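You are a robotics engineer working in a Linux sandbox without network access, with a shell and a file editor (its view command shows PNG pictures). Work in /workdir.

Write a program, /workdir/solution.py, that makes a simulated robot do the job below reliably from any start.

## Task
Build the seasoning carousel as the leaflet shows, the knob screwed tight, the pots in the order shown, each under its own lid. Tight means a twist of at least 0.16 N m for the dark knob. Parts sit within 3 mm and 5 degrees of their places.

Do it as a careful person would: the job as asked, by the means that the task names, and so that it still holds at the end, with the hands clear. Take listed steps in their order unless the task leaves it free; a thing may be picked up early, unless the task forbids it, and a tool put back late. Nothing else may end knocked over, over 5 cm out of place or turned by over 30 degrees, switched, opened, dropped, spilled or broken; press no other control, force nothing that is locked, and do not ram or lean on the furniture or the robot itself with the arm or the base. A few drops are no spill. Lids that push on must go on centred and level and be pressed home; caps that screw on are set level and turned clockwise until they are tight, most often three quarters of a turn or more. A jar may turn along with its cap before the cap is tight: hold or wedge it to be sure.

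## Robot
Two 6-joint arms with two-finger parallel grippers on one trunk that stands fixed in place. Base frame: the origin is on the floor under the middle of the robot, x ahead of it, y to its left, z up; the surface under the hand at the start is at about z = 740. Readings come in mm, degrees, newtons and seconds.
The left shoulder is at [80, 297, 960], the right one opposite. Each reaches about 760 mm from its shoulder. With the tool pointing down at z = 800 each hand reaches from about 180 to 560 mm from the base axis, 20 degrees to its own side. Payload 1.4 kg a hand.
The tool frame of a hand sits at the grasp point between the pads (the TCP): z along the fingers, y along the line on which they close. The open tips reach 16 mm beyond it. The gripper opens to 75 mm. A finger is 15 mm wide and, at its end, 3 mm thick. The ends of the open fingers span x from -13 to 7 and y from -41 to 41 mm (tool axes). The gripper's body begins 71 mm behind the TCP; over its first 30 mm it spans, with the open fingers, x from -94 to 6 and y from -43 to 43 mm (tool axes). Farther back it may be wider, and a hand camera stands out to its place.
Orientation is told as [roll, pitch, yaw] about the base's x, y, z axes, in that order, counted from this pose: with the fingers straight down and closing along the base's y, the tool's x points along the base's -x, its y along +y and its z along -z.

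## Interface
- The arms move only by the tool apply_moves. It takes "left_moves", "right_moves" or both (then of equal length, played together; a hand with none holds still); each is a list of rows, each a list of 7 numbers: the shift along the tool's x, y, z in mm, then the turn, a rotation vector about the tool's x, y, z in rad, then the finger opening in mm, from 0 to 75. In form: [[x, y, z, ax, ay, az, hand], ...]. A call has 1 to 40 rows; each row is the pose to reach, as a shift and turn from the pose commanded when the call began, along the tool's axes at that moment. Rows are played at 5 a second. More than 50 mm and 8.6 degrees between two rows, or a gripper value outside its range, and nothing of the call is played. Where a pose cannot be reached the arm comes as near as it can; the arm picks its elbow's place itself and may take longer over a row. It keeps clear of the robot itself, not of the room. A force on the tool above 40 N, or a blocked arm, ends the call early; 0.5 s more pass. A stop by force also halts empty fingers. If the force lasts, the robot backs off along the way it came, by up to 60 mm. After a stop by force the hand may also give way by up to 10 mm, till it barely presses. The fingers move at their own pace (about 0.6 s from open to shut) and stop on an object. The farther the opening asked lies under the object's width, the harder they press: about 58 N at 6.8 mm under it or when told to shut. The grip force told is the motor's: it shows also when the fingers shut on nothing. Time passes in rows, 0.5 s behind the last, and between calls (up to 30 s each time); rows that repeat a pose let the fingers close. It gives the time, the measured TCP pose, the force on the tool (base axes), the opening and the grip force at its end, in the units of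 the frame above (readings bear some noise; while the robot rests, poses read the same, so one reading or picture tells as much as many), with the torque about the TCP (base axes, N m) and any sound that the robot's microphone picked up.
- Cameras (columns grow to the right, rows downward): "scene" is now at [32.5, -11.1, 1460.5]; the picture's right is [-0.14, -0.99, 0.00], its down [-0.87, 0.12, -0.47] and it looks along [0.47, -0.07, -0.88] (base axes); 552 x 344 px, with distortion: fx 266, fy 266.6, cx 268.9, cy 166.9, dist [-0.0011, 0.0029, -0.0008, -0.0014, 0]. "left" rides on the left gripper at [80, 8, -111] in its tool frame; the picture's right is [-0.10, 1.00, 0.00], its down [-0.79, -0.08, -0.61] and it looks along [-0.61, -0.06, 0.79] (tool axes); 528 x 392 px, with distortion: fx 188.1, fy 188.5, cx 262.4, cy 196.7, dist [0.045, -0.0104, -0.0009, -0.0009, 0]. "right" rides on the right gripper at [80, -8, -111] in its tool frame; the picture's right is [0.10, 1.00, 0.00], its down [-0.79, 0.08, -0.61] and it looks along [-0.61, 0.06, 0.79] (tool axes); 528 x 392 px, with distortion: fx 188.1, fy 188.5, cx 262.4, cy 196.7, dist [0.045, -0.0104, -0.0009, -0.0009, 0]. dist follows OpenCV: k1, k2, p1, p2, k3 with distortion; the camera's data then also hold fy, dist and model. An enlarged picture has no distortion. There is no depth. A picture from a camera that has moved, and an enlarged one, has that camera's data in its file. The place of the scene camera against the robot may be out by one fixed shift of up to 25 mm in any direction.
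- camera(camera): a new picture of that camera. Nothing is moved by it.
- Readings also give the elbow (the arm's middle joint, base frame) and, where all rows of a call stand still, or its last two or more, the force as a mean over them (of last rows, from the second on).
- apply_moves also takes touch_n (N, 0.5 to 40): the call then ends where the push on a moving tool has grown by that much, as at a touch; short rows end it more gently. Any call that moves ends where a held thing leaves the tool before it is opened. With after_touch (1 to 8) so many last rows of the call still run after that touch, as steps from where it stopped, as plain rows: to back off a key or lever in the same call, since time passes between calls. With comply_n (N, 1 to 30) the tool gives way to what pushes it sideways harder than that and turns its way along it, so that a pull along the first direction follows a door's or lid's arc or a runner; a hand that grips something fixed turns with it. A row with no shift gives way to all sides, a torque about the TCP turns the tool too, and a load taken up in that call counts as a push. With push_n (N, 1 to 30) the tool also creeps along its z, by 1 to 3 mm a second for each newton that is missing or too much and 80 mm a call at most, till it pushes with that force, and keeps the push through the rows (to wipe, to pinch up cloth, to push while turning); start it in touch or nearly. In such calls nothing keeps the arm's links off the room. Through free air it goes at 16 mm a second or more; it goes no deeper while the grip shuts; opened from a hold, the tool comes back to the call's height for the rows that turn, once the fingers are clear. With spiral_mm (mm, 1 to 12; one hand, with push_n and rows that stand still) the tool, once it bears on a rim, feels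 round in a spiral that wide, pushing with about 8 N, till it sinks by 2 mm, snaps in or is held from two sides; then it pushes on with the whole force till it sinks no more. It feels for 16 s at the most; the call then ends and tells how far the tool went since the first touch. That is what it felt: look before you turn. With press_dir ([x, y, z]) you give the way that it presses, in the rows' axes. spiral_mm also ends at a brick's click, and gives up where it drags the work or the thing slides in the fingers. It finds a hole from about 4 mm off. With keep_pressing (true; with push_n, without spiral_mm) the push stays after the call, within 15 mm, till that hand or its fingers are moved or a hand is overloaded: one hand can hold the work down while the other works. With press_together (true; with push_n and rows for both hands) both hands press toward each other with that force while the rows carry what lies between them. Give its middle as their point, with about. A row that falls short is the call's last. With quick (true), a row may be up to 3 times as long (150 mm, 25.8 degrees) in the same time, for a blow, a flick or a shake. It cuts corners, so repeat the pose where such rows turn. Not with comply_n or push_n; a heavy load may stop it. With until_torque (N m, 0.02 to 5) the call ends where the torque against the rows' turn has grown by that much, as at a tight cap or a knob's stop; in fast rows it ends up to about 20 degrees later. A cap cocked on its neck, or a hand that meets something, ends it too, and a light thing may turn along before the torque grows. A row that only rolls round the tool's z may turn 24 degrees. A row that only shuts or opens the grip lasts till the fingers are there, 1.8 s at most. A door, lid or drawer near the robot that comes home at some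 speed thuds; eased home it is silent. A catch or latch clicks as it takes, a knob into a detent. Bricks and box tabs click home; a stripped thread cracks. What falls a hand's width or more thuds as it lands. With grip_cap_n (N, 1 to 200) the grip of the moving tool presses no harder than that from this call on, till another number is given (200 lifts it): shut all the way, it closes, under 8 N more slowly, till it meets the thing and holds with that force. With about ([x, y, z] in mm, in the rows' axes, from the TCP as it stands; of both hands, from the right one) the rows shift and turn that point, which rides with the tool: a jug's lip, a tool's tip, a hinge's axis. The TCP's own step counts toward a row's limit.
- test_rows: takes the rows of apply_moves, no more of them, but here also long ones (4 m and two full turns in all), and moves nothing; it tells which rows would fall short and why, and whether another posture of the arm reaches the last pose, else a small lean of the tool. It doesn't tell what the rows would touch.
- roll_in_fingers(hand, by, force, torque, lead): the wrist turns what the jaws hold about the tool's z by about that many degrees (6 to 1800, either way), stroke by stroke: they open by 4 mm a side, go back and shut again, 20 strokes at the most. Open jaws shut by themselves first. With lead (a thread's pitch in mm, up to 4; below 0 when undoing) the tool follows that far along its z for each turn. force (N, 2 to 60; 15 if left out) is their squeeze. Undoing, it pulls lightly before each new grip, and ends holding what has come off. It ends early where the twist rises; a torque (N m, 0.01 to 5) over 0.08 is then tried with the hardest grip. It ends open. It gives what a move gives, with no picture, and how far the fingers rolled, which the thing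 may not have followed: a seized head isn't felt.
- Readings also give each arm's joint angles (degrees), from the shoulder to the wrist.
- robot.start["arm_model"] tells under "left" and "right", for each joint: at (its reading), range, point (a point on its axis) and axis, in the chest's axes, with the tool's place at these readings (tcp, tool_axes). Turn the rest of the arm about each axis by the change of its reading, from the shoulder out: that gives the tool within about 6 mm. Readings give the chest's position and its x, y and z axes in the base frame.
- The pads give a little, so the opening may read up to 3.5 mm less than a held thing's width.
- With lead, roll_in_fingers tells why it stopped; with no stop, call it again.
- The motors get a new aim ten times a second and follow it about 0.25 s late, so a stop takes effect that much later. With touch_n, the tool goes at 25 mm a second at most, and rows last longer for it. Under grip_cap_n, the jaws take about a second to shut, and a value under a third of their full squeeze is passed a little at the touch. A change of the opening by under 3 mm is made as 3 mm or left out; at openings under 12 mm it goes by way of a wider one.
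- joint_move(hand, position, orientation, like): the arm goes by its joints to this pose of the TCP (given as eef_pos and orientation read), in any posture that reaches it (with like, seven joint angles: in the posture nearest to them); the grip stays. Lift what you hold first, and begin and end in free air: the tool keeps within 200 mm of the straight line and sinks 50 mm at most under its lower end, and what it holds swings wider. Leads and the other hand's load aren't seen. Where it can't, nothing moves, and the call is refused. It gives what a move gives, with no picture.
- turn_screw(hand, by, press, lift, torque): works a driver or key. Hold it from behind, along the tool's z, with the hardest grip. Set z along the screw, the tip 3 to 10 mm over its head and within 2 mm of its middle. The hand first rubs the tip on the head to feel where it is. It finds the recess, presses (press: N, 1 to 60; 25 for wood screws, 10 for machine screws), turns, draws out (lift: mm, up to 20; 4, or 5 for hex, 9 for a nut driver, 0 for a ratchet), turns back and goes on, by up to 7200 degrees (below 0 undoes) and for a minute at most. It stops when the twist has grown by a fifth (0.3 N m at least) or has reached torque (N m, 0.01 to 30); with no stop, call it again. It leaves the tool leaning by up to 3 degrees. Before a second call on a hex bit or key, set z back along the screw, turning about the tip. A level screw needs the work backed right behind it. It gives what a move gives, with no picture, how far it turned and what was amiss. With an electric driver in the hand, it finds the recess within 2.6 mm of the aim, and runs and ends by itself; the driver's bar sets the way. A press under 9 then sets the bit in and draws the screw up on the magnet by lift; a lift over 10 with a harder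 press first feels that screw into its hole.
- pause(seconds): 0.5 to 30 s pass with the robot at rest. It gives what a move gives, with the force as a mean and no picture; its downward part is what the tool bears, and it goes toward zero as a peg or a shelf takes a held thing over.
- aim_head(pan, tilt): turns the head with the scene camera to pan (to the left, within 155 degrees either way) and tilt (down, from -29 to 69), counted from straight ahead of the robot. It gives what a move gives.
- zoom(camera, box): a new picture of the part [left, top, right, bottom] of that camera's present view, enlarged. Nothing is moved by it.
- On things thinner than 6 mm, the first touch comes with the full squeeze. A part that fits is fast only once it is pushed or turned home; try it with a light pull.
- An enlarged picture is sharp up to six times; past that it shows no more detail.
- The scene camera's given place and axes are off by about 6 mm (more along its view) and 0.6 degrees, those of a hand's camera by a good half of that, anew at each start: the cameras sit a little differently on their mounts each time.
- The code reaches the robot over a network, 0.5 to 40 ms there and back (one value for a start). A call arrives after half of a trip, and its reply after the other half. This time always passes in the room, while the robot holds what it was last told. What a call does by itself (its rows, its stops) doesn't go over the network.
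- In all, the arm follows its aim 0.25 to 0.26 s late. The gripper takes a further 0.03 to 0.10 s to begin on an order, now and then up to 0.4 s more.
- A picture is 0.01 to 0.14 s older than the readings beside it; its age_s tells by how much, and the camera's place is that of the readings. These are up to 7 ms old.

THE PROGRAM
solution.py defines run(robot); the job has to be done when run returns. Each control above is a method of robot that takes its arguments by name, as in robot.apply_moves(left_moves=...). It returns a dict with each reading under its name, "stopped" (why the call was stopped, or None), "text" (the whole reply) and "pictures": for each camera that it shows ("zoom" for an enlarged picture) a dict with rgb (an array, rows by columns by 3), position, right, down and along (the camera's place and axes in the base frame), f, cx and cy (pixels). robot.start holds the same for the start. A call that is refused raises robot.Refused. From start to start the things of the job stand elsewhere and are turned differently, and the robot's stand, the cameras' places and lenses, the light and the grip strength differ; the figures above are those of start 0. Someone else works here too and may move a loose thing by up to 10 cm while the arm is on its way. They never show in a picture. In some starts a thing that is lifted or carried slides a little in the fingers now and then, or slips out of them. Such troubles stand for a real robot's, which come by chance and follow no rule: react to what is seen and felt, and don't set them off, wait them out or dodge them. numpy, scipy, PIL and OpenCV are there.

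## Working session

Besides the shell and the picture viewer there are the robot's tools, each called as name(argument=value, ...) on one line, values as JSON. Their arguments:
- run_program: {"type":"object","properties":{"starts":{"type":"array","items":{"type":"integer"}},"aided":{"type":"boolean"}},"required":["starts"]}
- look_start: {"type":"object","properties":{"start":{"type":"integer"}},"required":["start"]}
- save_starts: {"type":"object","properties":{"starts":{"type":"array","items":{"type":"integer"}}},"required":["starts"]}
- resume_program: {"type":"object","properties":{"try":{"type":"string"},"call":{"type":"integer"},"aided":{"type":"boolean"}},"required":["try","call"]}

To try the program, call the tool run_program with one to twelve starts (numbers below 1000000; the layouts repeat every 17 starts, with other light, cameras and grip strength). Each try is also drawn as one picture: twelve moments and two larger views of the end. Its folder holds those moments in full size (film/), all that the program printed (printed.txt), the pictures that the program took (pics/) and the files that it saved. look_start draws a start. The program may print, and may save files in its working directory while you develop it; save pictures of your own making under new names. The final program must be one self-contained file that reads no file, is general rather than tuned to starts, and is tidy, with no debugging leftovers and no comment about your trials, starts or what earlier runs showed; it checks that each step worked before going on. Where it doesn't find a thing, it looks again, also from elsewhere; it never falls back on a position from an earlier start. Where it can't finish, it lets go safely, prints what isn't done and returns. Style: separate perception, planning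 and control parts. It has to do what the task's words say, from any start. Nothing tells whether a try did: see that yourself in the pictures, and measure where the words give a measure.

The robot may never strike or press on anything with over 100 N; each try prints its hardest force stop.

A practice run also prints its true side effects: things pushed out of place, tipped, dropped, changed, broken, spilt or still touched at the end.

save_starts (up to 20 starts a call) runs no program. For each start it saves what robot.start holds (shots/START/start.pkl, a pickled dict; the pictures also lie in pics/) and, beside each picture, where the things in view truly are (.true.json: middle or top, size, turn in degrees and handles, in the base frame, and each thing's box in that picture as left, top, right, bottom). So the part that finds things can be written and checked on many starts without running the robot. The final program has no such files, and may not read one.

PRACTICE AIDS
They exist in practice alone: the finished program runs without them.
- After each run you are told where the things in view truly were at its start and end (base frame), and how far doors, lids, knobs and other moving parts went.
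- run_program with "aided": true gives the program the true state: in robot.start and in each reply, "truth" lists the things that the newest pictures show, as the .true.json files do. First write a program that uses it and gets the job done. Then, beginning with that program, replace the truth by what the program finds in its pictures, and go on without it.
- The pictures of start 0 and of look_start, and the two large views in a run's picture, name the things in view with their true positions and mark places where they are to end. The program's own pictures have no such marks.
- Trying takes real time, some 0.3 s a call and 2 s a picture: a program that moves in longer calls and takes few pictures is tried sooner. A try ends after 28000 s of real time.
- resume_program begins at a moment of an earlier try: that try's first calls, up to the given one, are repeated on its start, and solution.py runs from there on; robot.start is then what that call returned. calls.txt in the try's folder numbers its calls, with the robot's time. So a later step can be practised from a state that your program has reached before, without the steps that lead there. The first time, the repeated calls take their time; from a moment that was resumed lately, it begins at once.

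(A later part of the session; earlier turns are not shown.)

```bash
cd /workdir; cat src/e_plan.py src/f_control.py
```

```text
# =====================================================================================
# Planning: which hand takes a part, how it holds it, and by which way it goes
# =====================================================================================

# width between the pads; height of the fingertips over the part's foot, as a rule and for a hand that leans far out;
# height over its seat at which it enters; how far off its middle may be there; and its mass in kg
Handling = collections.namedtuple("Handling", "width tip high entry tolerance mass")
HANDLING = {
    "bush": Handling(20.0, 33.0, 43.0, 73.0, 1.0, 0.12),
    "cage": Handling(32.0, 9.5, 12.0, 48.0, 0.8, 0.11),
    "ball": Handling(20.0, 2.0, 4.5, 12.0, 1.5, 0.03),
    "platter": Handling(42.0, 12.0, 17.0, 33.0, 0.8, 0.35),
    "knob": Handling(29.0, 12.0, 21.0, 11.0, 0.8, 0.04),
    "pot": Handling(45.0, 22.0, 31.0, 6.5, 0.9, 0.06),
    "lid": Handling(15.0, 14.0, 18.0, 6.5, 1.0, 0.02),
}
PLATFORM = (182.0, 470.0, 853.0)  # the front, half width and top of the space that the robot's own body takes
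PAD_MIDDLE = np.array([0.0, 0.0, 9.0])
FINGER_ROOM = 9.0
DIP = 9 * DEG  # a lid goes in with its far edge dipped
SHORT = {"lid": 2.5, "knob": 1.8}  # how far short of its seat a part begins to go in: a soft arm gives way outward
AZIMUTHS = np.arange(-180, 180, 10) * DEG
LEANS = np.arange(-12, 70, 3) * DEG
AXES = np.array([[leaning(azimuth, lean) for lean in LEANS] for azimuth in AZIMUTHS])
# A ball may also be taken with the hand rolled, which lifts the camera off the table and reaches farther.
ROLLED = np.hstack([AXES[:, LEANS > 52 * DEG] @ rotation(UP * roll * DEG) for roll in (-36, -28, 28, 36)])

# A hand, the tool's axes with which it picks the part and those with which it sets it down, and where.
Move = collections.namedtuple("Move", "cost arm part pick put seat")


def grasp_poses(kind, position, axes):
    """Tool poses with given axes (any array of them) that pinch a part standing at a position.

    A hand that leans far out pinches higher and with the ends of its pads, to keep its camera off the table.
    """
    sine, slope, cosine = -axes[..., 2, 0], np.abs(axes[..., 2, 1]), -axes[..., 2, 2]
    handling, far = HANDLING[kind], np.clip((np.arcsin(np.hypot(sine, slope)) - 42 * DEG) / (12 * DEG), 0, 1)
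    pinched, along = 8 - 2.5 * far, 1.5 * sine + 1.5 * far
    depth = np.minimum(16 - (pinched - (7 - along) * np.abs(sine) - slope * handling.width / 2) / cosine, 13)
    height = handling.tip + far * (handling.high - handling.tip) + pinched
    tools = np.tile(np.eye(4), axes.shape[:-2] + (1, 1))
    tools[..., :3, :3] = axes
    tools[..., :3, 3] = (position + UP * height[..., None] - axes[..., 0] * along[..., None]
                         - axes[..., 2] * depth[..., None])
    return tools


def opening_for(kind, axes):
    """How wide the jaws open to take a part: less if they slope, as one finger then comes near the table."""
    return round(HANDLING[kind].width + 2 * FINGER_ROOM * (1 - np.abs(axes[..., 2, 1]).max()))


def placing_pose(part, seat, axes):
    """The tool pose, with axes near the given ones, at which a held part stands level on a seat."""
    tool, shape = pose(axes=axes), part.shape
    if not shape.sphere:
        tool = turned(tool, np.cross((tool @ part.local)[:3, 2], UP), np.zeros(3))
    if part.kind == "platter" and seat.parent:
        tool = turned(tool, UP * wrap(yaw_of(seat.pose) - yaw_of(tool @ part.local), shape.period), np.zeros(3))
    return shifted(tool, seat.position + UP * shape.sphere - apply(tool @ part.local, UP * shape.sphere))


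def dips(seat):
    return seat.kind == "lid" and seat.parent is not None


def entering_pose(part, seat, axes):
    """The placing pose as a part begins to go in."""
    tool = placing_pose(part, seat, axes)
    jaws = tool[:3, 1]
    if dips(seat):
        tool = shifted(turned(tool, DIP * jaws, seat.position), 3 * UP)
    return shifted(tool, SHORT.get(seat.kind, 0.0) * np.cross(UP, jaws)) if seat.parent else tool


@functools.lru_cache(maxsize=None)
def hand_cloud(hand, opening, spacing):
    """Points all over the hand, along the tool's axes."""
    pieces = hand_pieces(hand, opening)
    points = np.vstack([np.linspace(a, b, int(np.linalg.norm(a - b) / spacing) + 2)
                        for piece in pieces for a, b in itertools.combinations(piece, 2)])
    return np.vstack(pieces + [points[np.unique(np.round(points / spacing), axis=0, return_index=True)[1]]])


def clearance(hand, opening, tools, things):
    """For each tool pose, the room round the hand as a share of the room that it should have."""
    cloud = hand_cloud(hand, opening, 9.0)
    wanted = np.clip(5 + 0.07 * (16 - cloud[:, 2]), 5, 12)
    points = cloud @ tools[:, :3, :3].transpose(0, 2, 1) + tools[:, None, :3, 3]
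    points[..., 2] += 5 * (cloud[:, 2] > 0)
    which, index = np.nonzero(points[..., 2] < TABLE + 115)
    points = points[which, index]
    room = points[:, 2] - TABLE
    for body in things:
        place, reach = body.pose, max(body.shape.radius, body.shape.height) + 15
        near = np.flatnonzero((np.abs(points[:, 0] - place[0, 3]) < reach) & (np.abs(points[:, 1] - place[1, 3]) < reach))
        if len(near):
            room[near] = np.minimum(room[near], body.shape.distance(apply(inverse(place), points[near])))
    result = np.ones(len(tools))
    np.minimum.at(result, which, room / wanted[index])
    return result


def platform_lift(arm, cloud, joints, margin):
    """How far the hand must rise, at each of some postures, to keep a margin from the robot's own platform."""
    tools = arm.kinematics.forward(joints)
    x, y, z = np.moveaxis(cloud @ tools[:, :3, :3].transpose(0, 2, 1) + tools[:, None, :3, 3], -1, 0)
    over = (x < PLATFORM[0] + margin) & (np.abs(y) < PLATFORM[1] + margin)
    return np.maximum((PLATFORM[2] + margin - z) * over, 0).max(axis=1, initial=0)


def pose_costs(arm, kind, tools, things, rise, care):
    """How awkward each tool pose is, with a straight rise above it; infinite where it can't be had.

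    Care weighs the want of precision in an arm that is stretched out.
    """
    joints, slack = arm.model.joints(tools)
    above = tools.copy()
    above[..., 2, 3] += rise
    slack = np.minimum(slack, arm.model.joints(above)[1] + 3 * DEG)
    able = slack > 3 * DEG
    opening, room = opening_for(kind, tools), np.zeros(able.shape)
    near = able & (tools[..., 0, 3] < PLATFORM[0] + 220)
    cramped = np.zeros(able.shape)
    for margin in (4, 10, 18):
        cramped[near] += platform_lift(arm, hand_cloud(arm.hand, opening, 14.0), joints[near], margin) > 0
    able &= cramped < 3
    room[able] = clearance(arm.hand, opening, tools[able], things)
    lean, stretch = np.arcsin(-tools[..., 2, 0]), np.maximum(3 - arm.kinematics.bend(joints) / (15 * DEG), 0)
    costs = (4 * np.maximum(1 - slack / (25 * DEG), 0) ** 2 + 12 * (1 - room) ** 2 + cramped ** 2 + care * stretch ** 2
             + ((lean - 15 * DEG) / (45 * DEG)) ** 2 + 0.3 * (joints[..., 5] / (90 * DEG)) ** 2)
    return np.where(able & (room > 0.15), costs, np.inf)


class Planner:
    """Chooses among hands, grasps and stops on the way, for the things as they stand now."""

    RELAY = 3.0

    def __init__(self, arms, world):
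        self.arms, self.things, self.ground, self.tables = arms, world.things, world.ground, {}

    def _pick_costs(self, arm, part):
        def costs_of(axes):
            return pose_costs(arm, part.kind, grasp_poses(part.kind, part.position, axes), self.things, 50.0, 0.3)
        costs = costs_of(AXES)
        if part.shape.sphere and costs.min() > self.RELAY:
            return np.hstack([AXES, ROLLED]), np.hstack([costs, costs_of(ROLLED)])
        return AXES, costs

    def _put_costs(self, arm, part, seat):
        axes, things = AXES, [body for body in self.things if body is not part] + [seat]
        if part.kind == "platter":
            axes = rotation(UP * (yaw_of(seat.pose) - yaw_of(part.pose))) @ axes
        tools = grasp_poses(part.kind, seat.position + UP * release_height(part.kind, seat), axes)
        costs = pose_costs(arm, part.kind, tools, things, 50 + entry_height(seat), 2.5 if seat.parent else 0.3)
        if dips(seat):
            steps = round(DIP / (LEANS[1] - LEANS[0]))
            costs = np.maximum(costs, np.pad(costs, ((0, 0), (steps, 0)), constant_values=np.inf)[:, :-steps])
        return axes, costs

    def _costs(self, arm, part, spot):
        """The tool's axes and their costs, by azimuth and lean, for holding a part where it is or on a seat."""
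        if (arm, spot) not in self.tables:
            self.tables[arm, spot] = self._pick_costs(arm, part) if spot is part else self._put_costs(arm, part, spot)
        return self.tables[arm, spot]

    def _direct(self, arm, part, start, seat):
        (pick_axes, pick), (put_axes, put) = self._costs(arm, part, start), self._costs(arm, part, seat)
        if part.shape.sphere:
            a, b = (np.unravel_index(costs.argmin(), costs.shape) for costs in (pick, put))
            return Move(pick[a] + put[b], arm, part, pick_axes[a], put_axes[b], seat)
        total = pick[:, None] + put[None]
        if part.kind == "platter" and seat.parent and start.parent is None:
            total[np.abs(wrap(AZIMUTHS[:, None] - AZIMUTHS, part.shape.period)) > DEG] = np.inf
        a, b, lean = np.unravel_index(total.argmin(), total.shape)
        return Move(total[a, b, lean], arm, part, pick_axes[a, lean], put_axes[b, lean], seat)

    def _best(self, part, start, seat):
        return min((self._direct(arm, part, start, seat) for arm in self.arms), key=lambda move: move.cost)

    def free_spots(self, part, near, count):
        """Roomy places for a part where the table is known to be, near a point and apart from one another."""
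        spots = np.array([(x, y, TABLE) for x in np.arange(230 + part.shape.radius, 700, 15) for y in range(-600, 601, 15)
                          if cv2.pointPolygonTest(self.ground, (float(x), y), False) > 0])
        room = np.min([np.linalg.norm(spots[:, :2] - body.position[:2], axis=1) - body.shape.radius
                       for body in self.things if body is not part], axis=0) - part.shape.radius
        costs = np.where(room > 15, np.linalg.norm(spots - near, axis=1) + 3 * np.maximum(55 - room, 0), np.inf)
        chosen = []
        while len(chosen) < count and np.isfinite(costs.min()):
            spot = spots[costs.argmin()]
            chosen.append(Body(upright(spot, yaw_of(part.pose)), kind=part.kind))
            costs[np.linalg.norm(spots - spot, axis=1) < 60] = np.inf
        return chosen

    def next_move(self, parts, seats):
        """The best move that brings one of some like parts to one of some seats, or else nearer to it."""
        best = min((self._best(part, part, seat) for part in parts for seat in seats), key=lambda move: move.cost)
        if best.cost > self.RELAY:
            part = min(parts, key=lambda body: min(self._costs(arm, body, body)[1].min() for arm in self.arms))
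            for spot in self.free_spots(part, np.array([380.0, 0.0, TABLE]), 5):
                first = self._best(part, part, spot)
                cost = first.cost + min(self._best(part, spot, seat).cost for seat in seats) + self.RELAY
                if cost < best.cost:
                    best = first._replace(cost=cost)
        return best if np.isfinite(best.cost) else None

    def set_aside(self, move):
        """The move that sets a held part down on the table instead, with the grip that the hand has."""
        arm, part, moves = move.arm, move.part, []
        lean = np.abs(np.sin(LEANS) + move.put[2, 0]).argmin()
        for spot in self.free_spots(part, np.array([450.0, 200.0 * arm.side, TABLE]), 12):
            axes, costs = (table[:, lean] for table in self._costs(arm, part, spot))
            moves.append(move._replace(cost=costs.min(), put=axes[costs.argmin()], seat=spot))
        return min(moves, key=lambda option: option.cost, default=move)

    def stroke(self, part):
        """The best hand for turning a part clockwise where it stands, and the tool's axes along one stroke."""
        options = []
        for arm, count in itertools.product(self.arms, range(4, 15)):
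            axes, costs = self._costs(arm, part, part)
            worst = np.max([np.roll(costs, k, axis=0) for k in range(count + 1)], axis=0)
            first, lean = np.unravel_index(worst.argmin(), worst.shape)
            sweep = [rotation(-UP * angle) @ axes[first, lean] for angle in np.arange(10 * count + 1, step=5) * DEG]
            options.append((worst.min() + 15 / count, arm, np.array(sweep)))
        cost, arm, sweep = min(options, key=lambda option: option[0])
        return (arm, sweep) if np.isfinite(cost) else None


def entry_height(seat):
    """How far over a seat its part first meets the rim or the spindle that guides it."""
    return HANDLING[seat.kind].entry if seat.parent else 0.0


def release_height(kind, seat):
    """How far over its seat a part is let go: the fingers can't follow a ball into the cage."""
    return 11.5 if kind == "ball" and seat.parent is not None and seat.parent.kind == "cage" else 0.0


def route(arm, goal, things, side=15.0, over=18.0, floor=34.0):
    """Tool poses from the hand's present one to a goal: up, across just clear of all things, and down.

    It rises early and sinks late where the arm's reach allows. The floor keeps the hand over small things
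    that may have been moved since they were last seen.
    """
    start, hub = arm.tool.pose, arm.kinematics.points[0]
    shares = np.linspace(0, 1, int(np.linalg.norm(goal[:3, 3] - start[:3, 3]) / 12) + 10)
    places = start[:3, 3] + shares[:, None] * (goal[:3, 3] - start[:3, 3])
    rays = places[:, :2] - hub[:2]
    radii, bearings = np.linalg.norm(rays, axis=1), np.arctan2(rays[:, 1], rays[:, 0])
    places[:, :2] = hub[:2] + unit(rays) * np.maximum(radii, np.interp(shares, (0, 1), np.minimum(radii[[0, -1]], 300)))[:, None]
    ends = [upright((0, 0, 0), -bearings[k]) @ pose(axes=end[:3, :3]) for k, end in ((0, start), (-1, goal))]
    tools = np.array([upright(place, bearing) @ blend(*ends, share) for place, bearing, share in zip(places, bearings, shares)])
    cloud = hand_cloud(arm.hand, 10 * np.ceil(max(arm.opening, arm.grip) / 10), 25.0)
    if arm.held:
        radius = arm.held.shape.radius
        disc = np.vstack([ring(r, int(r / 3) + 6) for r in np.arange(radius, 0, -18)])
        cloud = np.vstack([cloud, apply(arm.held.local, np.c_[disc, np.zeros(len(disc))])])
    points = (cloud @ tools[:, :3, :3].transpose(0, 2, 1) + tools[:, None, :3, 3]).reshape(-1, 3)
    ground = np.full(len(points), TABLE + floor)
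    for body in things:
        if body is not arm.held:
            ground = np.maximum(ground, body.summit(points, side))
    lifts = (ground + over - points[:, 2]).reshape(len(tools), -1).max(axis=1)
    least = places[:, 2] + np.maximum(lifts, platform_lift(arm, cloud, arm.model.joints(tools)[0], 15))
< truncated lines 269-271 >
...ax(axis=1)
    tools[:, 2, 3] = np.maximum(heights, (places[:, 2] + lifts - 0.15 * apart).max(axis=1))
    heights = np.where(arm.model.joints(tools)[1] > 2 * DEG, tools[:, 2, 3], heights)
    tools[:, 2, 3] = np.minimum(np.maximum.accumulate(heights), np.maximum.accumulate(heights[::-1])[::-1])
    return np.vstack([straight(start, tools[0]), tools, straight(tools[-1], goal)])


def straight(start, goal):
    count = int(np.linalg.norm(goal[:3, 3] - start[:3, 3]) / 8) + 2
    return np.array([blend(start, goal, share) for share in np.linspace(0, 1, count)])


# =====================================================================================
# Control: the arms and the head
# =====================================================================================

class Trouble(Exception):
    """A step didn't go as planned."""


class DeadEnd(Trouble):
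    """Trying again wouldn't help."""


class Friction:
    """How far each joint's command must lead its reading: a bias, and a dead band on either side of it.

    Both depend on the weight that the joint bears; what is left over is learnt from move to move.
    """

    STIFFNESS = np.array([80, 80, 80, 10, 10, 10])
    BIAS = np.radians([0, -0.18, -0.04, 0, 0, 0])
    BAND, BAND_BY_WEIGHT = np.radians([[0.22, 0.2, 0.3, 0.45, 0.48, 0.36], [0, 0.078, 0.04, 0.15, 0, 0]])
    SCATTER, TOOL_SCATTER = np.radians([0.06, 0.12, 0.12, 0.18, 0.12, 0.12]), 0.9

    def __init__(self, model):
        self.model, self.state = model, np.c_[self.BIAS, np.zeros(6)]
        self.covariance = np.tile(np.diag(np.radians([0.2, 0.1]) ** 2), (6, 1, 1))

    def lead(self, joints, sides):
        bias = self.state[:, 0] - self.model.torques(joints, 0) / self.STIFFNESS
        return bias + sides * (self.state[:, 1] + self.BAND + self.BAND_BY_WEIGHT * np.abs(self.model.torques(joints)))

    def sides(self, joints, lead):
        """Where in its dead band each joint rests, from -1 to 1."""
        middle = self.lead(joints, 0)
        return np.clip((lead - middle) / (self.lead(joints, 1) - middle), -1, 1)

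    def doubt(self, bias, band=0.0):
        self.covariance += np.diag([bias ** 2, band ** 2])

    def learn(self, joints, lead, sides, moved):
        surprise = np.clip(lead - self.lead(joints, sides), -0.6 * DEG, 0.6 * DEG)
        by_shift = np.linalg.pinv(self.model.kinematics.jacobian(joints))[:, :3]
        scatter = self.SCATTER ** 2 + ((self.TOOL_SCATTER * by_shift) ** 2).sum(axis=1)
        for k in np.flatnonzero(moved):
            row = np.array([1.0, sides[k]])
            gain = self.covariance[k] @ row / (row @ self.covariance[k] @ row + scatter[k])
            self.state[k] += gain * surprise[k]
            self.covariance[k] -= np.outer(gain, row @ self.covariance[k])
        self.state[:, 1] = np.maximum(self.state[:, 1], -0.4 * self.BAND)


class Arm:
    """One arm: keeps track of its commanded pose, and makes up for its joints' friction."""

    STILL, RATE, ROW_TIME = 0.05 * DEG, 55 * DEG, 0.2
    SUBSETS = np.array(list(itertools.product((0.0, 1.0), repeat=6)))

    def __init__(self, robot, hand):
        start = robot.start
        self.robot, self.hand, self.side = robot, hand, 1 if hand == "left" else -1
        chest = pose(start["chest position"], np.transpose(start["chest axes"]))
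        self.kinematics = Kinematics(start["arm_model"][hand], chest)
        self.model = ArmModel(self.kinematics)
        self.friction = Friction(self.model)
        self.command = read_pose(start, hand)
        self.told_mount = inverse(self.command) @ camera_pose(start["pictures"][hand])
        self.sighted, self.sightings = start, 1
        self.tool = Body(self.command)
        self.camera = Body(self.told_mount, self.tool)
        self.grip, self.held, self.parked = 75.0, None, False
        self.park_pose = pose([100, 526 * self.side, 1000], leaning(80 * DEG * self.side, 0))
        self._take(start)

    def _take(self, reply):
        self.reply, self.opening = reply, reply[f"{self.hand}_grip_width"]
        self._locate(self.kinematics.read(reply, self.hand))

    def _locate(self, joints):
        self.joints = joints
        self.model.arrive(self.joints)
        self.tool.local = self.model.tool(self.joints)

    @property
    def lead(self):
        return self.kinematics.solve(self.command) - self.joints

    @property
    def sides(self):
        return self.friction.sides(self.joints, self.lead)

    @property
    def holds(self):
        return self.held is not None and self.opening > HANDLING[self.held.kind].width - 5.5

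    def resting(self, share=0.0):
        """The command at which the joints stay where they are, with only a share of their present push."""
        return self.kinematics.forward(self.joints + self.friction.lead(self.joints, share * self.sides))

    def set_command(self, told):
        """Goes by the joints, with the elbow up, to a pose as the robot reads it."""
        like = np.array(self.reply[f"{self.hand}_joint angles"])
        like[self.kinematics.used] = self.kinematics.solve(told) / DEG
        self._take(self.robot.joint_move(hand=self.hand, position=told[:3, 3].tolist(),
                                         orientation=orientation_of(told), like=like.tolist()))
        self.command = told

    def rest(self):
        self._take(self.robot.pause(seconds=0.7))

    def play(self, poses, **options):
        """Plays commanded poses as rows; tells why the robot stopped them, if it did."""
        rows, before = [], self.command
        for target in poses:
            step = twist_between(before, target)
            count = int(max(np.linalg.norm(step[:3]) / 48, np.linalg.norm(step[3:]) / (8.2 * DEG))) + 1
            rows += [blend(before, target, (k + 1) / count) for k in range(count)]
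            before = target
        for first in range(0, len(rows), 40):
            moves = [[*twist_between(self.command, row).tolist(), self.grip] for row in rows[first:first + 40]]
            self._take(self.robot.apply_moves(**{f"{self.hand}_moves": moves}, **options))
            self.command = rows[first + len(moves) - 1]
            stopped = self.reply["stopped"]
            if stopped:
                note("stopped", stopped, self.reply["text"][:300])  # dbg
                self.command = read_pose(self.reply, self.hand)
                self.set_command(self.resting())
                return stopped
        return None

    def _commands(self, path, speed):
        """Commanded poses that take the joints along a path with a soft start and end, and the joints' last ways.

        An elbow that is nearly straight is moved slowly and given time to come to rest.
        """
        path = np.vstack([self.joints, path])
        path[1:, 2] = np.maximum(path[1:, 2], self.kinematics.straight + self.kinematics.LEAST_BEND)
        tools = self.kinematics.forward(path)
        shifts = np.linalg.norm(np.diff(tools[:, :3, 3], axis=0), axis=1)
        turns = np.linalg.norm(np.diff(tools[:, :3, :3], axis=0), axis=(1, 2)) / np.sqrt(2)
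        swings, bends = np.abs(np.diff(path, axis=0)), self.kinematics.bend(path)
        elbow_rates = np.maximum(np.minimum(bends[1:], bends[:-1]) - 10 * DEG, 8 * DEG)
        times = np.max([shifts / speed, turns * 300 / speed, swings.max(axis=1) / self.RATE,
                        swings[:, 2] / elbow_rates], axis=0)
        along = np.r_[0, np.cumsum(times / self.ROW_TIME + 1e-9)]
        rows = np.arange(1, int(along[-1] + 2.7) + 1)
        pace = np.cumsum(np.minimum(np.minimum(rows, rows[::-1]) / 3, 1))
        steps = np.stack([np.interp(pace / pace[-1] * along[-1], along, column) for column in path.T], axis=1)
        sides, anchor, ways = self.sides, self.joints, []
        idle = np.ptp(path, axis=0) < self.STILL
        for joints in steps:
            moving = (np.abs(joints - anchor) > 0.2 * self.STILL) & ~idle
            sides, anchor = np.where(moving, np.sign(joints - anchor), sides), np.where(moving, joints, anchor)
            ways.append(sides)
        commands = np.where(idle, self.joints + self.lead, steps + self.friction.lead(steps, np.array(ways)))
        commands = np.clip(commands, *(self.kinematics.limits + (0.3 * DEG, -0.3 * DEG)).T)
        waits = 4 if bends[-1] < 40 * DEG else 1
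        return self.kinematics.forward(np.vstack([commands] + [commands[-1]] * waits)), sides, idle

    def follow(self, path, speed, free=True):
        """Takes the joints along a path at a speed in mm/s; in free air, learns their friction from it."""
        before, self.parked = self.joints, False
        was = self.kinematics.solve(self.command)  # dbg
        poses, sides, idle = self._commands(path, speed)
        stopped = self.play(poses)
        if stopped:
            raise Trouble(f"the {self.hand} arm was stopped ({stopped})")
        if free and np.linalg.norm(self.offset(self.model.tool(np.atleast_2d(path)[-1]), PAD_MIDDLE)) > 40:
            self.set_command(self.resting())
            raise Trouble(f"the {self.hand} arm was held up on its way")
        travel = min(np.linalg.norm(self.joints - before), 1)
        self.friction.doubt((0.03 + 0.15 * travel) * DEG, (0.005 + 0.04 * travel) * DEG)
        if free:
            self.friction.learn(self.joints, self.lead, sides, ~idle)
        record(self.hand, self.held and self.held.kind, free, before, was, self.kinematics.solve(poses), np.atleast_2d(path)[-1], self.joints, sides, idle, self.model.torques(self.joints))  # dbg
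        note("follow", self.hand, len(poses), "miss", (np.atleast_2d(path)[-1] - self.joints) / DEG, "sides", sides, "lead", self.lead / DEG, "F", self.reply[self.hand + "_force"], level=2)  # dbg

    def travel(self, tools, speed=None, free=True):
        self.follow(self.model.joints(tools)[0], speed or (150 if self.held else 210), free)

    def slide(self, goal, speed=60, free=True):
        self.travel(straight(self.tool.pose, goal), speed, free)

    def park(self, things):
        if not self.parked:
            self.travel(route(self, self.park_pose, things, 25, 30))
            self.parked = True

    def twist(self, point):
        """The torque, in N m, with which the hand turns clockwise about the plumb line through a point."""
        lever = (self.tool.position - point) / 1000
        return (self.reply[f"{self.hand}_torque"] + np.cross(lever, self.reply[f"{self.hand}_force"]))[2]

    def aim(self, goal, point):
        """A short move toward a pose, by those joints that bring a point of the tool most surely to its place."""
        effect = self.kinematics.jacobian(self.joints, point) / np.c_[[0.5, 0.5, 1.5, 0.6 * DEG, 0.6 * DEG, 2 * DEG]]
        wanted, sides = self.model.joints(goal)[0] - self.joints, self.sides
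        steps = np.linalg.pinv(effect * self.SUBSETS[:, None, :], 1e-4) @ (effect @ wanted)
        scatter = np.radians(0.06 + 0.07 * np.abs(np.sign(steps) - sides)) * self.SUBSETS
        costs = (((wanted - steps) @ effect.T) ** 2).sum(axis=1) + (scatter ** 2 @ (effect ** 2).sum(axis=0))
        steps = steps[np.where(np.abs(steps - wanted).max(axis=1) < 3 * DEG, costs, np.inf).argmin()]
        if np.abs(steps).max() > self.STILL:
            self.follow(self.joints + steps, 60)

    def offset(self, goal, point):
        """How far a point of the tool is from where it would be at a pose."""
        return apply(self.tool.pose, point) - apply(goal, point)

    def settle(self, goal, point, tolerance, tries=3):
        for _ in range(tries):
            if np.linalg.norm(self.offset(goal, point) * (1, 1, 0.6)) < tolerance:
                break
            self.aim(goal, point)

    def set_grip(self, opening, relax=False, **options):
        """Moves the fingers; with relax, the arm first stops pressing on what it touches."""
        if relax:
            self.play([self.resting(0.6)])
        self.grip = float(np.clip(opening, 0, 75))
        self.play([self.command] * (5 if self.kinematics.bend(self.joints) < 40 * DEG else 2), **options)

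    def hold(self, part):
        self.held, self.model.load = part, HANDLING[part.kind].mass if part else 0.0
        self.friction.doubt(0.1 * DEG)

    def cover(self, view, margin):
        """Marks the arm's pixels in a view."""
        pieces = hand_pieces(self.hand, self.opening)
        own = view.camera is self.camera
        for piece in pieces[:-2] if own else pieces:
            view.cover(apply(self.tool.pose, piece), margin)
        joints = self.model.skeleton(self.joints)
        for k in () if own else range(1, 5):
            view.cover(joints[k:k + 2], 50 + margin)

    def view(self, box=None):
        """A picture of the hand's camera, or of a part of its field."""
        if box is None:
            picture = self.robot.camera(camera=self.hand)["pictures"][self.hand]
        else:
            picture = self.robot.zoom(camera=self.hand, box=box)["pictures"]["zoom"]
        if self.sighted is not self.reply:
            self.sighted, self.sightings = self.reply, self.sightings + 1
            mount = inverse(self.kinematics.forward(self.joints)) @ camera_pose(picture)
            self.told_mount = blend(self.told_mount, mount, 1 / self.sightings)
        self._locate(self.kinematics.solve(camera_pose(picture) @ inverse(self.told_mount)))
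        return View(picture, self.camera)


class Head:
    """The scene camera."""

    FOCAL = 1000.0
    STRIPS = ((0.31, 1.08), (-0.03, 0.95), (-0.37, 0.54))

    def __init__(self, robot, pan, tilt):
        self.robot = robot
        robot.aim_head(pan=pan, tilt=tilt)
        picture = robot.camera(camera="scene")["pictures"]["scene"]
        self.camera = Body(camera_pose(picture))
        self.whole = View(picture, self.camera)

    def _zoom(self, middle, focal):
        size = np.array([self.whole.width, self.whole.height], float)
        half = size / 2 * min(self.whole.focal[0] / focal, 1)
        middle = np.clip(middle, half, size - half)
        return self.robot.zoom(camera="scene", box=np.r_[middle - half, middle + half].tolist())["pictures"]["zoom"]

    def panorama(self):
        """The table and the leaflet, put together from enlarged pictures."""
        focal, (cx, cy) = self.whole.focal[0], self.whole.centre
        width, tiles = self.whole.width * focal / self.FOCAL, []
        for down, half in self.STRIPS:
            left, right = max(cx - half * focal, 0), min(cx + half * focal, self.whole.width)
            for column in np.linspace(left + width / 2, right - width / 2, int(np.ceil((right - left) / width))):
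                tiles.append(self._zoom((column, cy + down * focal), self.FOCAL))
        return View(stitch(tiles), self.camera)

    def close_up(self, point, radius):
        distance = np.linalg.norm(point - self.camera.position)
        focal = min(0.5 * self.whole.height * distance / radius, 6 * self.whole.focal[0])
        return View(self._zoom(self.whole.pixels(point), focal), self.camera)
```

```bash
cd /workdir; cat src/c_find.py src/d_model.py
```

```text
def stitch(tiles):
    """One picture from enlarged pictures of a camera that hasn't moved."""
    focal = tiles[0]["f"]
    spans = np.array([[(-t["cx"], -t["cy"]), (t["rgb"].shape[1] - t["cx"], t["rgb"].shape[0] - t["cy"])]
                      for t in tiles]) * np.array([focal / t["f"] for t in tiles])[:, None, None]
    corner = np.floor(spans[:, 0].min(axis=0))
    size = tuple((spans[:, 1].max(axis=0) - corner).astype(int))
    total, weight = np.zeros(size[::-1] + (3,), np.float32), np.zeros(size[::-1], np.float32)
    for tile in tiles:
        scale = focal / tile["f"]
        warp = np.array([[scale, 0, -corner[0] - scale * tile["cx"]], [0, scale, -corner[1] - scale * tile["cy"]]])
        rows, columns = (np.minimum(np.arange(n), np.arange(n)[::-1]) + 0.5 for n in tile["rgb"].shape[:2])
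        share = cv2.warpAffine(np.outer(rows, columns).astype(np.float32), warp, size)
        total += share[..., None] * cv2.warpAffine(tile["rgb"].astype(np.float32), warp, size, flags=cv2.INTER_CUBIC,
                                                   borderMode=cv2.BORDER_REPLICATE)
        weight += share
    return {"rgb": np.clip(total / np.maximum(weight, 1e-6)[..., None], 0, 255), "f": focal, "cx": -corner[0],
            "cy": -corner[1], "blank": weight <= 0}


class Finder:
    """Looks for parts in a view, among the edges that the known things don't explain."""

    AREA = ((170, 835), (-720, 720))

    def __init__(self, view, known):
        self.view, self.palette, self.known = view, Palette(view), []
        self.field = view.edge_field().copy()
        for body in known:
            self.explain(body)

    def explain(self, body):
        self.known.append(body)
        points, _ = visible_outline(self.view, body, self.known, 1.0)
        if body.shape.radius < 30 and len(points):
            hull = cv2.convexHull(self.view.pixels(points).astype(np.int32))
            cv2.fillConvexPoly(self.field, hull, (0, 0))
        for column, row in np.round(self.view.pixels(points)).astype(int).tolist():
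            cv2.circle(self.field, (column, row), 3, (0, 0), -1)

    def rest_height(self, spots, shape):
        """The height at which a small part would lie at these spots of the table."""
        height = np.full(len(spots), TABLE)
        for body in self.known if shape.radius < 30 else ():
            if body.shape.radius > 30:
                local = apply(inverse(body.pose), spots)
                height = np.maximum(height, body.position[2] + body.shape.top(local, 0.3 * shape.radius))
        return height

    def proposals(self, shape, postures, count):
        """The likeliest poses for a shape that lies in one of some postures, best first."""
        view, eye = self.view, self.view.camera.position
        step, cell = (1.5, 36.0) if shape.radius < 30 else (4.5, 72.0)
        field = self.field if shape.radius < 30 else cv2.GaussianBlur(self.field, (0, 0), 3) * 2
        spots = np.stack(np.meshgrid(*(np.arange(*span, step) for span in self.AREA), [TABLE]), -1).reshape(-1, 3)
        size = int(2.2 * shape.radius / view.mm_per_pixel(spots.mean(axis=0))) | 1
        busy = cv2.blur(np.linalg.norm(self.field, axis=2), (size, size))
        pixels = view.pixels(spots + UP * (shape.height / 2 + 5))
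        spots, pixels = spots[view.shows(pixels)], pixels[view.shows(pixels)].astype(int)
        spots = spots[busy[pixels[:, 1], pixels[:, 0]] > 3.0 / size]
        spots[:, 2] = self.rest_height(spots, shape)
        cells = np.floor(spots[:, :2] / cell) @ (1, 1000)
        found = []
        for members in (spots[cells == label] for label in np.unique(cells)):
            middle = members.mean(axis=0)
            anchors = view.pixels(members + UP * shape.height / 2) - view.pixels(middle + UP * shape.height / 2)
            for posture in postures:
                place = shifted(posture, middle)
                points, directions = shape.outline(apply(inverse(place), eye), max(shape.radius / 5, 3.0))
                pixels = view.pixels(apply(place, points))
                tx, ty = unit(view.pixels(apply(place, points + 0.1 * directions)) - pixels).T
                seen = view.sample(field, anchors[:, None] + pixels)
                scores = np.maximum(seen[..., 0] * (ty * ty - tx * tx) - seen[..., 1] * 2 * tx * ty, -0.1).mean(axis=1)
                found.append((scores.max(), shifted(posture, members[scores.argmax()])))
        best = []
        for score, place in sorted(found, key=lambda entry: -entry[0]):
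            if len(best) < count and all(np.linalg.norm(place[:2, 3] - other[:2, 3]) > shape.radius
                                         for _, other in best):
                best.append((score, place))
        return best

    def find(self, wanted, postures):
        """Places as many as can be found of some parts of one kind, and returns these."""
        kind, shape = wanted[0].kind, wanted[0].shape
        candidates = []
        for score, place in self.proposals(shape, postures, len(wanted) + (10 if shape.radius < 30 else 0)):
            trial = Body(place, kind=kind)
            if shape.radius < 30:
                if shape.sphere and centre_on_glint(self.view, trial) < 1.35:
                    continue
                fit = Fit([self.view], [trial], {trial: resting_spread(place, 1.5)}, self.known, reaches=(3, 2, 2))
                look = self.palette.look(trial, self.known)
                if fit.agreement() < 0.55 or score < 0.3 or not (look and look.suits(kind)):
                    continue
                score, trial.colour = score + fit.agreement(), look.colour
            elif score < 0.5:
                continue
            candidates.append((score, trial))
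        found = []
        for _, trial in sorted(candidates, key=lambda entry: -entry[0]):
            for body in wanted:
                if body not in found and body.colour in (None, trial.colour):
                    body.parent, body.local = None, trial.local
                    found.append(body)
                    self.explain(body)
                    break
        return found


def centre_on_glint(view, ball):
    """Slides a ball under the glint of the light overhead; tells how much that outshines the ball round it."""
    middle = apply(ball.pose, UP * ball.shape.sphere)
    glint = middle + ball.shape.sphere * unit(UP + unit(view.camera.position - middle))
    steps = np.arange(-7, 7.1, 0.5)
    shifts = np.stack(np.meshgrid(steps, steps, [0.0]), -1)[:, :, 0]
    spots = glint + shifts[:, :, None] + np.vstack([(0, 0), ring(4.5, 16)]) @ view.camera.pose[:3, :2].T
    brightness = view.sample(view.image, view.pixels(spots)).sum(axis=-1) + 10
    shine = cv2.GaussianBlur(brightness[..., 0], (0, 0), 2) / np.percentile(brightness[..., 1:], 70, axis=-1)
    shine = cv2.GaussianBlur(shine, (0, 0), 2)
    ball.local = shifted(ball.local, shifts.reshape(-1, 3)[shine.argmax()])
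    return shine.max()


def resting_spread(place, sideways, turn=0.05, height=0.0):
    """The covariance, along its own axes, of a thing that can only slide and turn on what it lies on."""
    own = np.kron(np.eye(2), place[:3, :3].T)
    return own @ np.diag(np.square([sideways, sideways, height, 0, 0, turn])) @ own.T


HUES = {"red": 5.0, "yellow": 47.0, "green": 137.0, "blue": 218.0}


class Look:
    """The colours within a part's outline: hue in degrees, saturation, and brightness against the table."""

    def __init__(self, pixels):
        hue, saturation, brightness = pixels.T
        saturation = saturation * (brightness > 0.12)
        strongest = hue[np.argsort(-saturation)[:len(hue) // 8 + 1]]
        mean = np.angle(np.exp(1j * strongest * DEG).mean()) / DEG
        self.colour = min(HUES, key=lambda name: abs(wrap(HUES[name] - mean, 360)))
        self.coloured = (saturation > 0.4).mean()
        self.brightness = np.median(brightness)

    def suits(self, kind):
        return {"pot": self.brightness > 0.35 and self.coloured > 0.02,
                "lid": self.brightness > 0.35 and self.coloured > 0.5,
                "bush": self.brightness > 0.3 and self.coloured > 0.4 and self.colour == "yellow",
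                "knob": self.brightness < 0.55,
                "ball": self.coloured < 0.45}[kind]


class Palette:
    """A view's colours, with the light's cast taken out by way of the table's known tint."""

    def __init__(self, view):
        self.view = view
        spots = np.stack(np.meshgrid(np.arange(250, 800, 15), np.arange(-450, 450, 15), [TABLE]), -1)
        pixels = view.pixels(spots.reshape(-1, 3))
        table = np.median(view.sample(view.image, pixels[view.shows(pixels)]), axis=0)
        balanced = (view.image + 3) / (table + 3) * np.array([0.86, 1.0, 0.86], np.float32)
        self.hsv = cv2.cvtColor(balanced, cv2.COLOR_RGB2HSV)

    def look(self, body, others):
        points, _ = visible_outline(self.view, body, others, 2.0)
        inside = np.zeros(self.hsv.shape[:2], np.uint8)
        if len(points) > 2:
            cv2.fillConvexPoly(inside, cv2.convexHull(np.round(self.view.pixels(points)).astype(np.int32)), 1)
        inside = cv2.erode(inside, np.ones((3, 3), np.uint8)) > 0
        return Look(self.hsv[inside]) if inside.any() else None

    def blobs(self, colour, rows):
        """Middles and radii of the patches of one colour in the picture's top rows."""
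        hue, saturation, brightness = np.moveaxis(self.hsv[:rows], -1, 0)
        mask = (np.abs(wrap(hue - HUES[colour], 360)) < (20 if colour == "red" else 35)) \
            & (saturation > 0.35) & (brightness > 0.12)
        mask = cv2.morphologyEx(mask.astype(np.uint8), cv2.MORPH_CLOSE, np.ones((3, 3), np.uint8))
        _, _, stats, middles = cv2.connectedComponentsWithStats(mask)
        return [(complex(x, -y), np.sqrt(area / np.pi)) for (x, y), area in zip(middles[1:], stats[1:, 4]) if area > 40]


def read_leaflet(view):
    """The direction from the spindle to each colour's pot, as the leaflet's view from above shows it.

    There the red, green and blue pots are three corners of a square; yellow takes the fourth.
    """
    palette, names = Palette(view), ("red", "green", "blue")
    rows = int(view.pixels(np.array([850.0, 0.0, TABLE]))[1])
    best, order = 0.2, None
    for trio in itertools.product(*(palette.blobs(name, rows) for name in names)):
        spots, radii = (np.array(column) for column in zip(*trio))
        for corner in range(3):
            a, b = spots[corner - 1] - spots[corner], spots[corner - 2] - spots[corner]
            misfit = min(abs(a - 1j * b), abs(a + 1j * b)) / (abs(a) + 1) + np.abs(radii / (abs(a) + 1) - 0.26).max()
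            if misfit < best:
                rays = np.append(spots, spots[corner] + a + b) - (spots[corner] + (a + b) / 2)
                best, order = misfit, dict(zip(names + ("yellow",), np.angle(rays) - np.pi / 2))
    return order


SEAT_HEIGHTS = {"bush": 12.0, "cage": 17.0, "ball": -5.0, "platter": 32.0, "knob": 66.8, "pot": 6.0, "lid": 35.6}
THREAD = 7.7  # how far over its seat the knob rests before it is screwed down


def seat_on(parent, kind, spot=(0.0, 0.0)):
    return Body(upright((*spot, SEAT_HEIGHTS[kind] + THREAD * (kind == "knob"))), parent, kind=kind)


class World:
    """What is known of the things on the table, in a frame whose floor is the table's top.

    Its ground is the outline of all the places where things were seen to lie.
    """

    def __init__(self):
        def part(kind, name=None, colour=None):
            return Body(None, name=name or kind, kind=kind, colour=colour)
        self.platter, self.base, self.cage, self.tray = map(part, ("platter", "base", "cage", "tray"))
        self.pots = {colour: part("pot", f"{colour} pot", colour) for colour in HUES}
        self.lids = {colour: part("lid", f"{colour} lid", colour) for colour in HUES}
        self.bush, self.knob = part("bush"), part("knob")
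        self.balls = [part("ball", f"ball {k + 1}") for k in range(len(HOLES))]
        self.all = [self.platter, self.base, self.cage, self.tray, *self.pots.values(), *self.lids.values(),
                    self.bush, self.knob, *self.balls]
        self.clear()

    def clear(self):
        self.ground = np.zeros((0, 1, 2), np.float32)
        for body in self.all:
            body.parent = body.local = None

    @property
    def things(self):
        return [body for body in self.all if body.local is not None]

    @property
    def missing(self):
        return [body for body in self.all if body.local is None]

    @property
    def loose(self):
        return [body for body in self.things if body.parent is None and body is not self.base]

    def stack(self, body):
        """A body and all that rides on it."""
        return [other for other in self.things if body in other.lineage()]

    def forget(self, body):
        for other in self.stack(body):
            other.parent = other.local = None

    def free_play(self, body):
        """The spread of the cage or the platter that a body is or rides on: these spin freely on the bush."""
        return {other: [0, 0, 0, 0, 0, 2 * DEG] for other in body.lineage()
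                if other.parent is self.base and other.kind in ("cage", "platter")}

    def settle(self, view, camera_spread, sideways, reaches):
        """Sets a camera and the things that can move right by a view."""
        loose = {body: resting_spread(body.pose, sideways, 0.08) for body in self.things if body.parent is None}
        for body in (self.cage, self.platter):
            loose.update(self.free_play(body))
        return Fit([view], self.things, {view.camera: camera_spread, **loose}, reaches=reaches)

    def find_missing(self, view, camera_spread, sideways=1.0):
        finder = Finder(view, self.things)
        for kind, group in itertools.groupby(self.missing, key=lambda body: body.kind):
            shape = SHAPES[kind]
            yaws = np.arange(0, shape.period, 7.5 * DEG) if shape.period else [0.0]
            if finder.find(list(group), [upright((0, 0, 0), yaw) for yaw in yaws]) and shape.radius > 30:
                self.settle(view, camera_spread, sideways, (9, 6, 4, 3, 2))
                finder = Finder(view, self.things)
        self.settle(view, camera_spread, sideways, (3, 2, 2))
        places = np.array([body.position[None, :2] for body in self.things], np.float32).reshape(-1, 1, 2)
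        self.ground = cv2.convexHull(np.vstack([self.ground, places])) if len(places) else self.ground

    def count_balls(self, view):
        """Takes those of the cage's holes as filled that show a ball's glint."""
        spare = [ball for ball in self.balls if ball.parent is self.cage or ball.local is None]
        for ball in spare:
            self.forget(ball)
        for hole in HOLES:
            seat, trial = seat_on(self.cage, "ball", hole), seat_on(self.cage, "ball", hole)
            glint = centre_on_glint(view, trial)
            note("hole %.1f %.1f" % (glint, np.linalg.norm(trial.position - seat.position)), level=2)  # dbg
            if glint > 1.5 and np.linalg.norm(trial.position - seat.position) < 4 and spare:
                spare[0].parent, spare[0].local = self.cage, seat.local
                del spare[0]

    def track_base(self, view):
        """Finds how far the base has slid, and the cage and the platter have spun on it."""
        for attempt in range(2):
            for body in (self.cage, self.platter):
                if body.parent is self.base:
                    search_spin(view, body, self.things)
            fit = Fit([view], self.stack(self.base), {self.base: resting_spread(self.base.pose, 1.5)}, self.things, (3, 2))
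            note("base %.2f" % fit.agreement(), self.base.position, level=2)  # dbg
            if attempt or fit.agreement() > 0.7:
                return
            search_shift(view, self.base, self.things)

    def verify(self, view, camera_spread, seated):
        """Forgets the loose things, and those of some seated ones, that a view of the whole table doesn't bear out."""
        self.track_base(view)
        fit, palette = self.settle(view, camera_spread, 1.0, (12, 8, 5, 3, 2)), Palette(view)
        gone = [body for body in self.loose if fit.samples.get(body, 0) >= 10 and fit.agreement(body) < 0.45]
        note("loose", *["%s %.2f" % (body.name, fit.agreement(body)) for body in self.loose if fit.agreement(body) < 0.65])  # dbg
        for body in seated:
            if body.parent and body.kind != "ball":
                fit = Fit([view], [body], {body: [0.7, 0.7, 0.7, DEG, DEG, DEG]}, self.things, (3, 2, 2))
                fit.undo()
                look = body.shape.radius < 30 and palette.look(body, self.things)
                note("verify", body.name, fit.samples.get(body), "%.2f" % fit.agreement(), look and "%s %s %.2f %.2f" % (look.suits(body.kind), look.colour, look.coloured, look.brightness))  # dbg
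                if fit.agreement() < 0.45 or look and not look.suits(body.kind):
                    gone.append(body)
        for body in gone:
            self.forget(body)
        if self.cage.parent is self.base and self.platter.parent is not self.base:
            self.count_balls(view)


class ArmModel:
    """Where a hand truly is for given joint readings, learnt from what its camera sees.

    A Kalman filter over the joints' offsets, gains and sag under weight, the place of the
    arm's foot, a fixed error of the tool, and a last bit that holds near one posture only.
    """

    OFFSET, GAIN, SAG, FOOT, TOOL, NEAR = (slice(k, k + 6) for k in range(0, 36, 6))
    SPREAD = np.r_[[3 * DEG] * 6, [0.01] * 6, np.array([0, 0.2, 0.2, 0.5, 0.5, 0.5]) * DEG,
                   [12.0] * 3, [1 * DEG] * 3, [1.0] * 3, [0.4 * DEG] * 3, [0.8] * 3, [0.12 * DEG] * 3]
    MIDDLE = np.radians([15, 30, 85, 45, 90, 0])
    YAW_PLAY = 0.15 * DEG

    def __init__(self, kinematics):
        self.kinematics = kinematics
        self.state, self.covariance = np.zeros(36), np.diag(self.SPREAD ** 2)
        self.last, self.load, self.looks = self.MIDDLE, 0.0, 0

    def torques(self, joints, own=1.0):
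        """The weight's torque about each joint in N m, from the load and rough masses of the arm's own links."""
        points, axes = self.kinematics.skeleton(joints)
        tool = self.kinematics.forward(joints)
        shoulder, elbow, pitch, swing = (points[..., k, :] for k in (1, 2, 3, 4))
        torques = np.zeros(joints.shape)
        for centre, mass, joint in (((shoulder + elbow) / 2, 1.4 * own, 1), ((elbow + pitch) / 2, own, 2),
                                    (pitch, 0.45 * own, 2), (swing, 0.4 * own, 3),
                                    (tool[..., :3, :] @ (-44, 0, -90, 1), 0.7 * own, 5), (tool[..., :3, 3], self.load, 5)):
            about = (axes * np.cross(centre[..., None, :] - points, -UP)).sum(axis=-1)
            torques[..., :joint + 1] += mass * 9.81e-3 * about[..., :joint + 1]
        return torques

    def _bend(self, joints):
        state = self.state
        return state[self.OFFSET] + state[self.GAIN] * (joints - self.MIDDLE) + state[self.SAG] * self.torques(joints)

    def _ends(self):
        hub = pose(self.kinematics.points[0])
        return (nudged(hub, self.state[self.FOOT]) @ inverse(hub),
                nudged(np.eye(4), self.state[self.TOOL] + self.state[self.NEAR]))

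    def tool(self, joints):
        foot, tip = self._ends()
        return foot @ self.kinematics.forward(joints + self._bend(joints)) @ tip

    def skeleton(self, joints):
        return apply(self._ends()[0], self.kinematics.skeleton(joints + self._bend(joints))[0])

    def joints(self, tool):
        """The readings at which the hand truly has a pose, and how far they are from any end of travel."""
        foot, tip = self._ends()
        true = self.kinematics.solve(inverse(foot) @ tool @ inverse(tip))
        joints = true - self._bend(true - self._bend(true - self.state[self.OFFSET]))
        return joints, np.minimum(self.kinematics.slack(joints), self.kinematics.slack(true) + 2 * DEG)

    def _sensitivity(self, joints):
        """How the tool moves, along its own axes, with each of the filter's values."""
        true = joints + self._bend(joints)
        tool = self.kinematics.forward(true)
        own = np.kron(np.eye(2), tool[:3, :3].T)
        by_joint = own @ self.kinematics.jacobian(true)
        by_foot = own @ np.block([[np.eye(3), np.cross(np.eye(3), tool[:3, 3] - self.kinematics.points[0]).T],
                                  [np.zeros((3, 3)), np.eye(3)]])
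        return np.hstack([by_joint, by_joint * (joints - self.MIDDLE), by_joint * self.torques(joints), by_foot,
                          np.eye(6), np.eye(6)])

    def _fade(self, joints):
        """The filter after a move from the last look's posture, which leaves less of what held there."""
        keep = np.ones(36)
        keep[self.NEAR] = 0.9 * np.exp(-np.linalg.norm(joints - self.last) / 0.4)
        covariance = self.covariance * np.outer(keep, keep) + np.diag((1 - keep ** 2) * self.SPREAD ** 2)
        if abs(joints[0] - self.last[0]) > 0.05 * DEG:
            play = self._sensitivity(joints)[:, 0] * self.YAW_PLAY
            covariance[self.NEAR, self.NEAR] += np.outer(play, play)
        return self.state * keep, covariance

    def spread(self, joints):
        """The covariance of the tool's pose at a posture."""
        sensitivity = self._sensitivity(joints)
        return sensitivity @ self._fade(joints)[1] @ sensitivity.T

    def loosen(self):
        """Allows for a hand that is much farther from its expected place than it should be."""
        self.covariance[self.NEAR, self.NEAR] += np.diag(np.square([5.0] * 3 + [1.2 * DEG] * 3))

    def arrive(self, joints):
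        self.state, self.covariance = self._fade(joints)
        self.last = joints

    def learn(self, joints, tool, spread):
        """Takes over the tool's pose and its covariance, as fitted with this model's own as the prior."""
        sensitivity = self._sensitivity(joints)
        before = sensitivity @ self.covariance @ sensitivity.T
        gain = self.covariance @ sensitivity.T @ np.linalg.inv(before)
        for _ in range(3):
            self.state = self.state + gain @ twist_between(self.tool(joints), tool)
        self.covariance = self.covariance - gain @ (before - spread) @ gain.T
        self.looks += 1


def calibrate_mount(view, tool, opening):
    """Sets a hand camera's place against its own fingers; tells whether their edges were found."""
    fingers = [Body(pose((0, side * opening / 2, 0)), tool) for side in (-1, 1)]
    for side, finger in zip((-1, 1), fingers):
        finger.shape = Shape(lines=FINGER_EDGES * [1, side, 1])
    points, directions = (np.vstack(part) for part in zip(*(visible_outline(view, f, []) for f in fingers)))
    eye, across = view.camera.pose, np.arange(-9, 9.1, 0.75)
    shifts = np.array(list(itertools.product(across, across, np.arange(-15, 15.1, 3))))
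    motions = np.tile(np.eye(4), (len(shifts), 1, 1))
    motions[:, :3, 3] = -shifts @ eye[:3, :3].T
    before = view.camera.local
    view.camera.local = before @ pose(shifts[edge_scores(view, points, directions, motions).argmax()])
    found = Fit([view], fingers, {view.camera: [4, 4, 6] + [0.2 * DEG] * 3}, []).agreement() > 0.65
    if not found:
        view.camera.local = before
    return found


def search_turn(view, bodies, span):
    """The turn about the camera, by up to a span, that best lays the bodies' edges on the picture's."""
    points, directions = (np.vstack(part) for part in zip(*(visible_outline(view, body, [], 8.0) for body in bodies)))
    if len(points) < 30:
        return np.eye(4)
    some = np.linspace(0, len(points) - 1, 200).astype(int)
    eye, best = view.camera.pose, np.zeros(3)
    for reach, steps in ((span, np.array([0.8, 0.8, 2.0]) * DEG), (1.2 * DEG, np.array([0.3, 0.3, 0.6]) * DEG)):
        turns = best + np.array(list(itertools.product(*(np.arange(-reach, reach + 1e-6, step) for step in steps))))
        motions = np.array([eye @ pose(axes=rotation(turn)) @ inverse(eye) for turn in turns])
        k = edge_scores(view, points[some], directions[some], motions).argmax()
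        best = turns[k]
    return inverse(motions[k])


def search_motions(view, body, things, motions, sizes):
    """Moves a body, with all that it carries, by a motion that fits the picture clearly better than those of size 1."""
    riders = [other for other in things if body in other.lineage()]
    points, directions = (np.vstack(part) for part in zip(*(visible_outline(view, one, things) for one in riders)))
    if len(points) > 12:
        some = slice(None, None, len(points) * len(motions) // 3_000_000 + 1)
        scores = edge_scores(view, points[some], directions[some], motions) - 0.02 * np.sqrt(sizes)
        if scores.max() > scores[sizes <= 1].max() + 0.05:
            note("searched", body.name, "%.2f %.2f" % (scores.max(), scores[sizes <= 1].max()), "%.1f" % sizes[scores.argmax()])  # dbg
            body.local = body.local @ inverse(body.pose) @ motions[scores.argmax()] @ body.pose


def search_spin(view, body, things):
    """Finds how far the cage or the platter has spun on the bush."""
    turns = np.linspace(-0.5, 0.5, 61) * body.shape.period
    motions = np.array([turned(np.eye(4), UP * turn, body.position) for turn in turns])
    search_motions(view, body, things, motions, np.abs(turns) / (3 * DEG))


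def search_shift(view, body, things):
    """Finds how far a thing was pushed over the table."""
    steps = np.arange(-130.0, 131.0, 2.0)
    shifts = np.array(list(itertools.product(steps, steps, [0.0])))
    search_motions(view, body, things, np.array([pose(shift) for shift in shifts]), np.linalg.norm(shifts, axis=1) / 3)


def search_slide(view, part, things):
    """Finds how far a held part has slid down between the pads."""
    steps = np.arange(-14.0, 15.0)
    shifts = np.array(list(itertools.product(steps, [0.0], steps))) @ part.parent.pose[:3, :3].T
    shifts = shifts[np.linalg.norm(shifts[:, :2], axis=1) < 3 - 0.4 * shifts[:, 2]]
    search_motions(view, part, things, np.array([pose(shift) for shift in shifts]), np.linalg.norm(shifts, axis=1) / 2.5)
```

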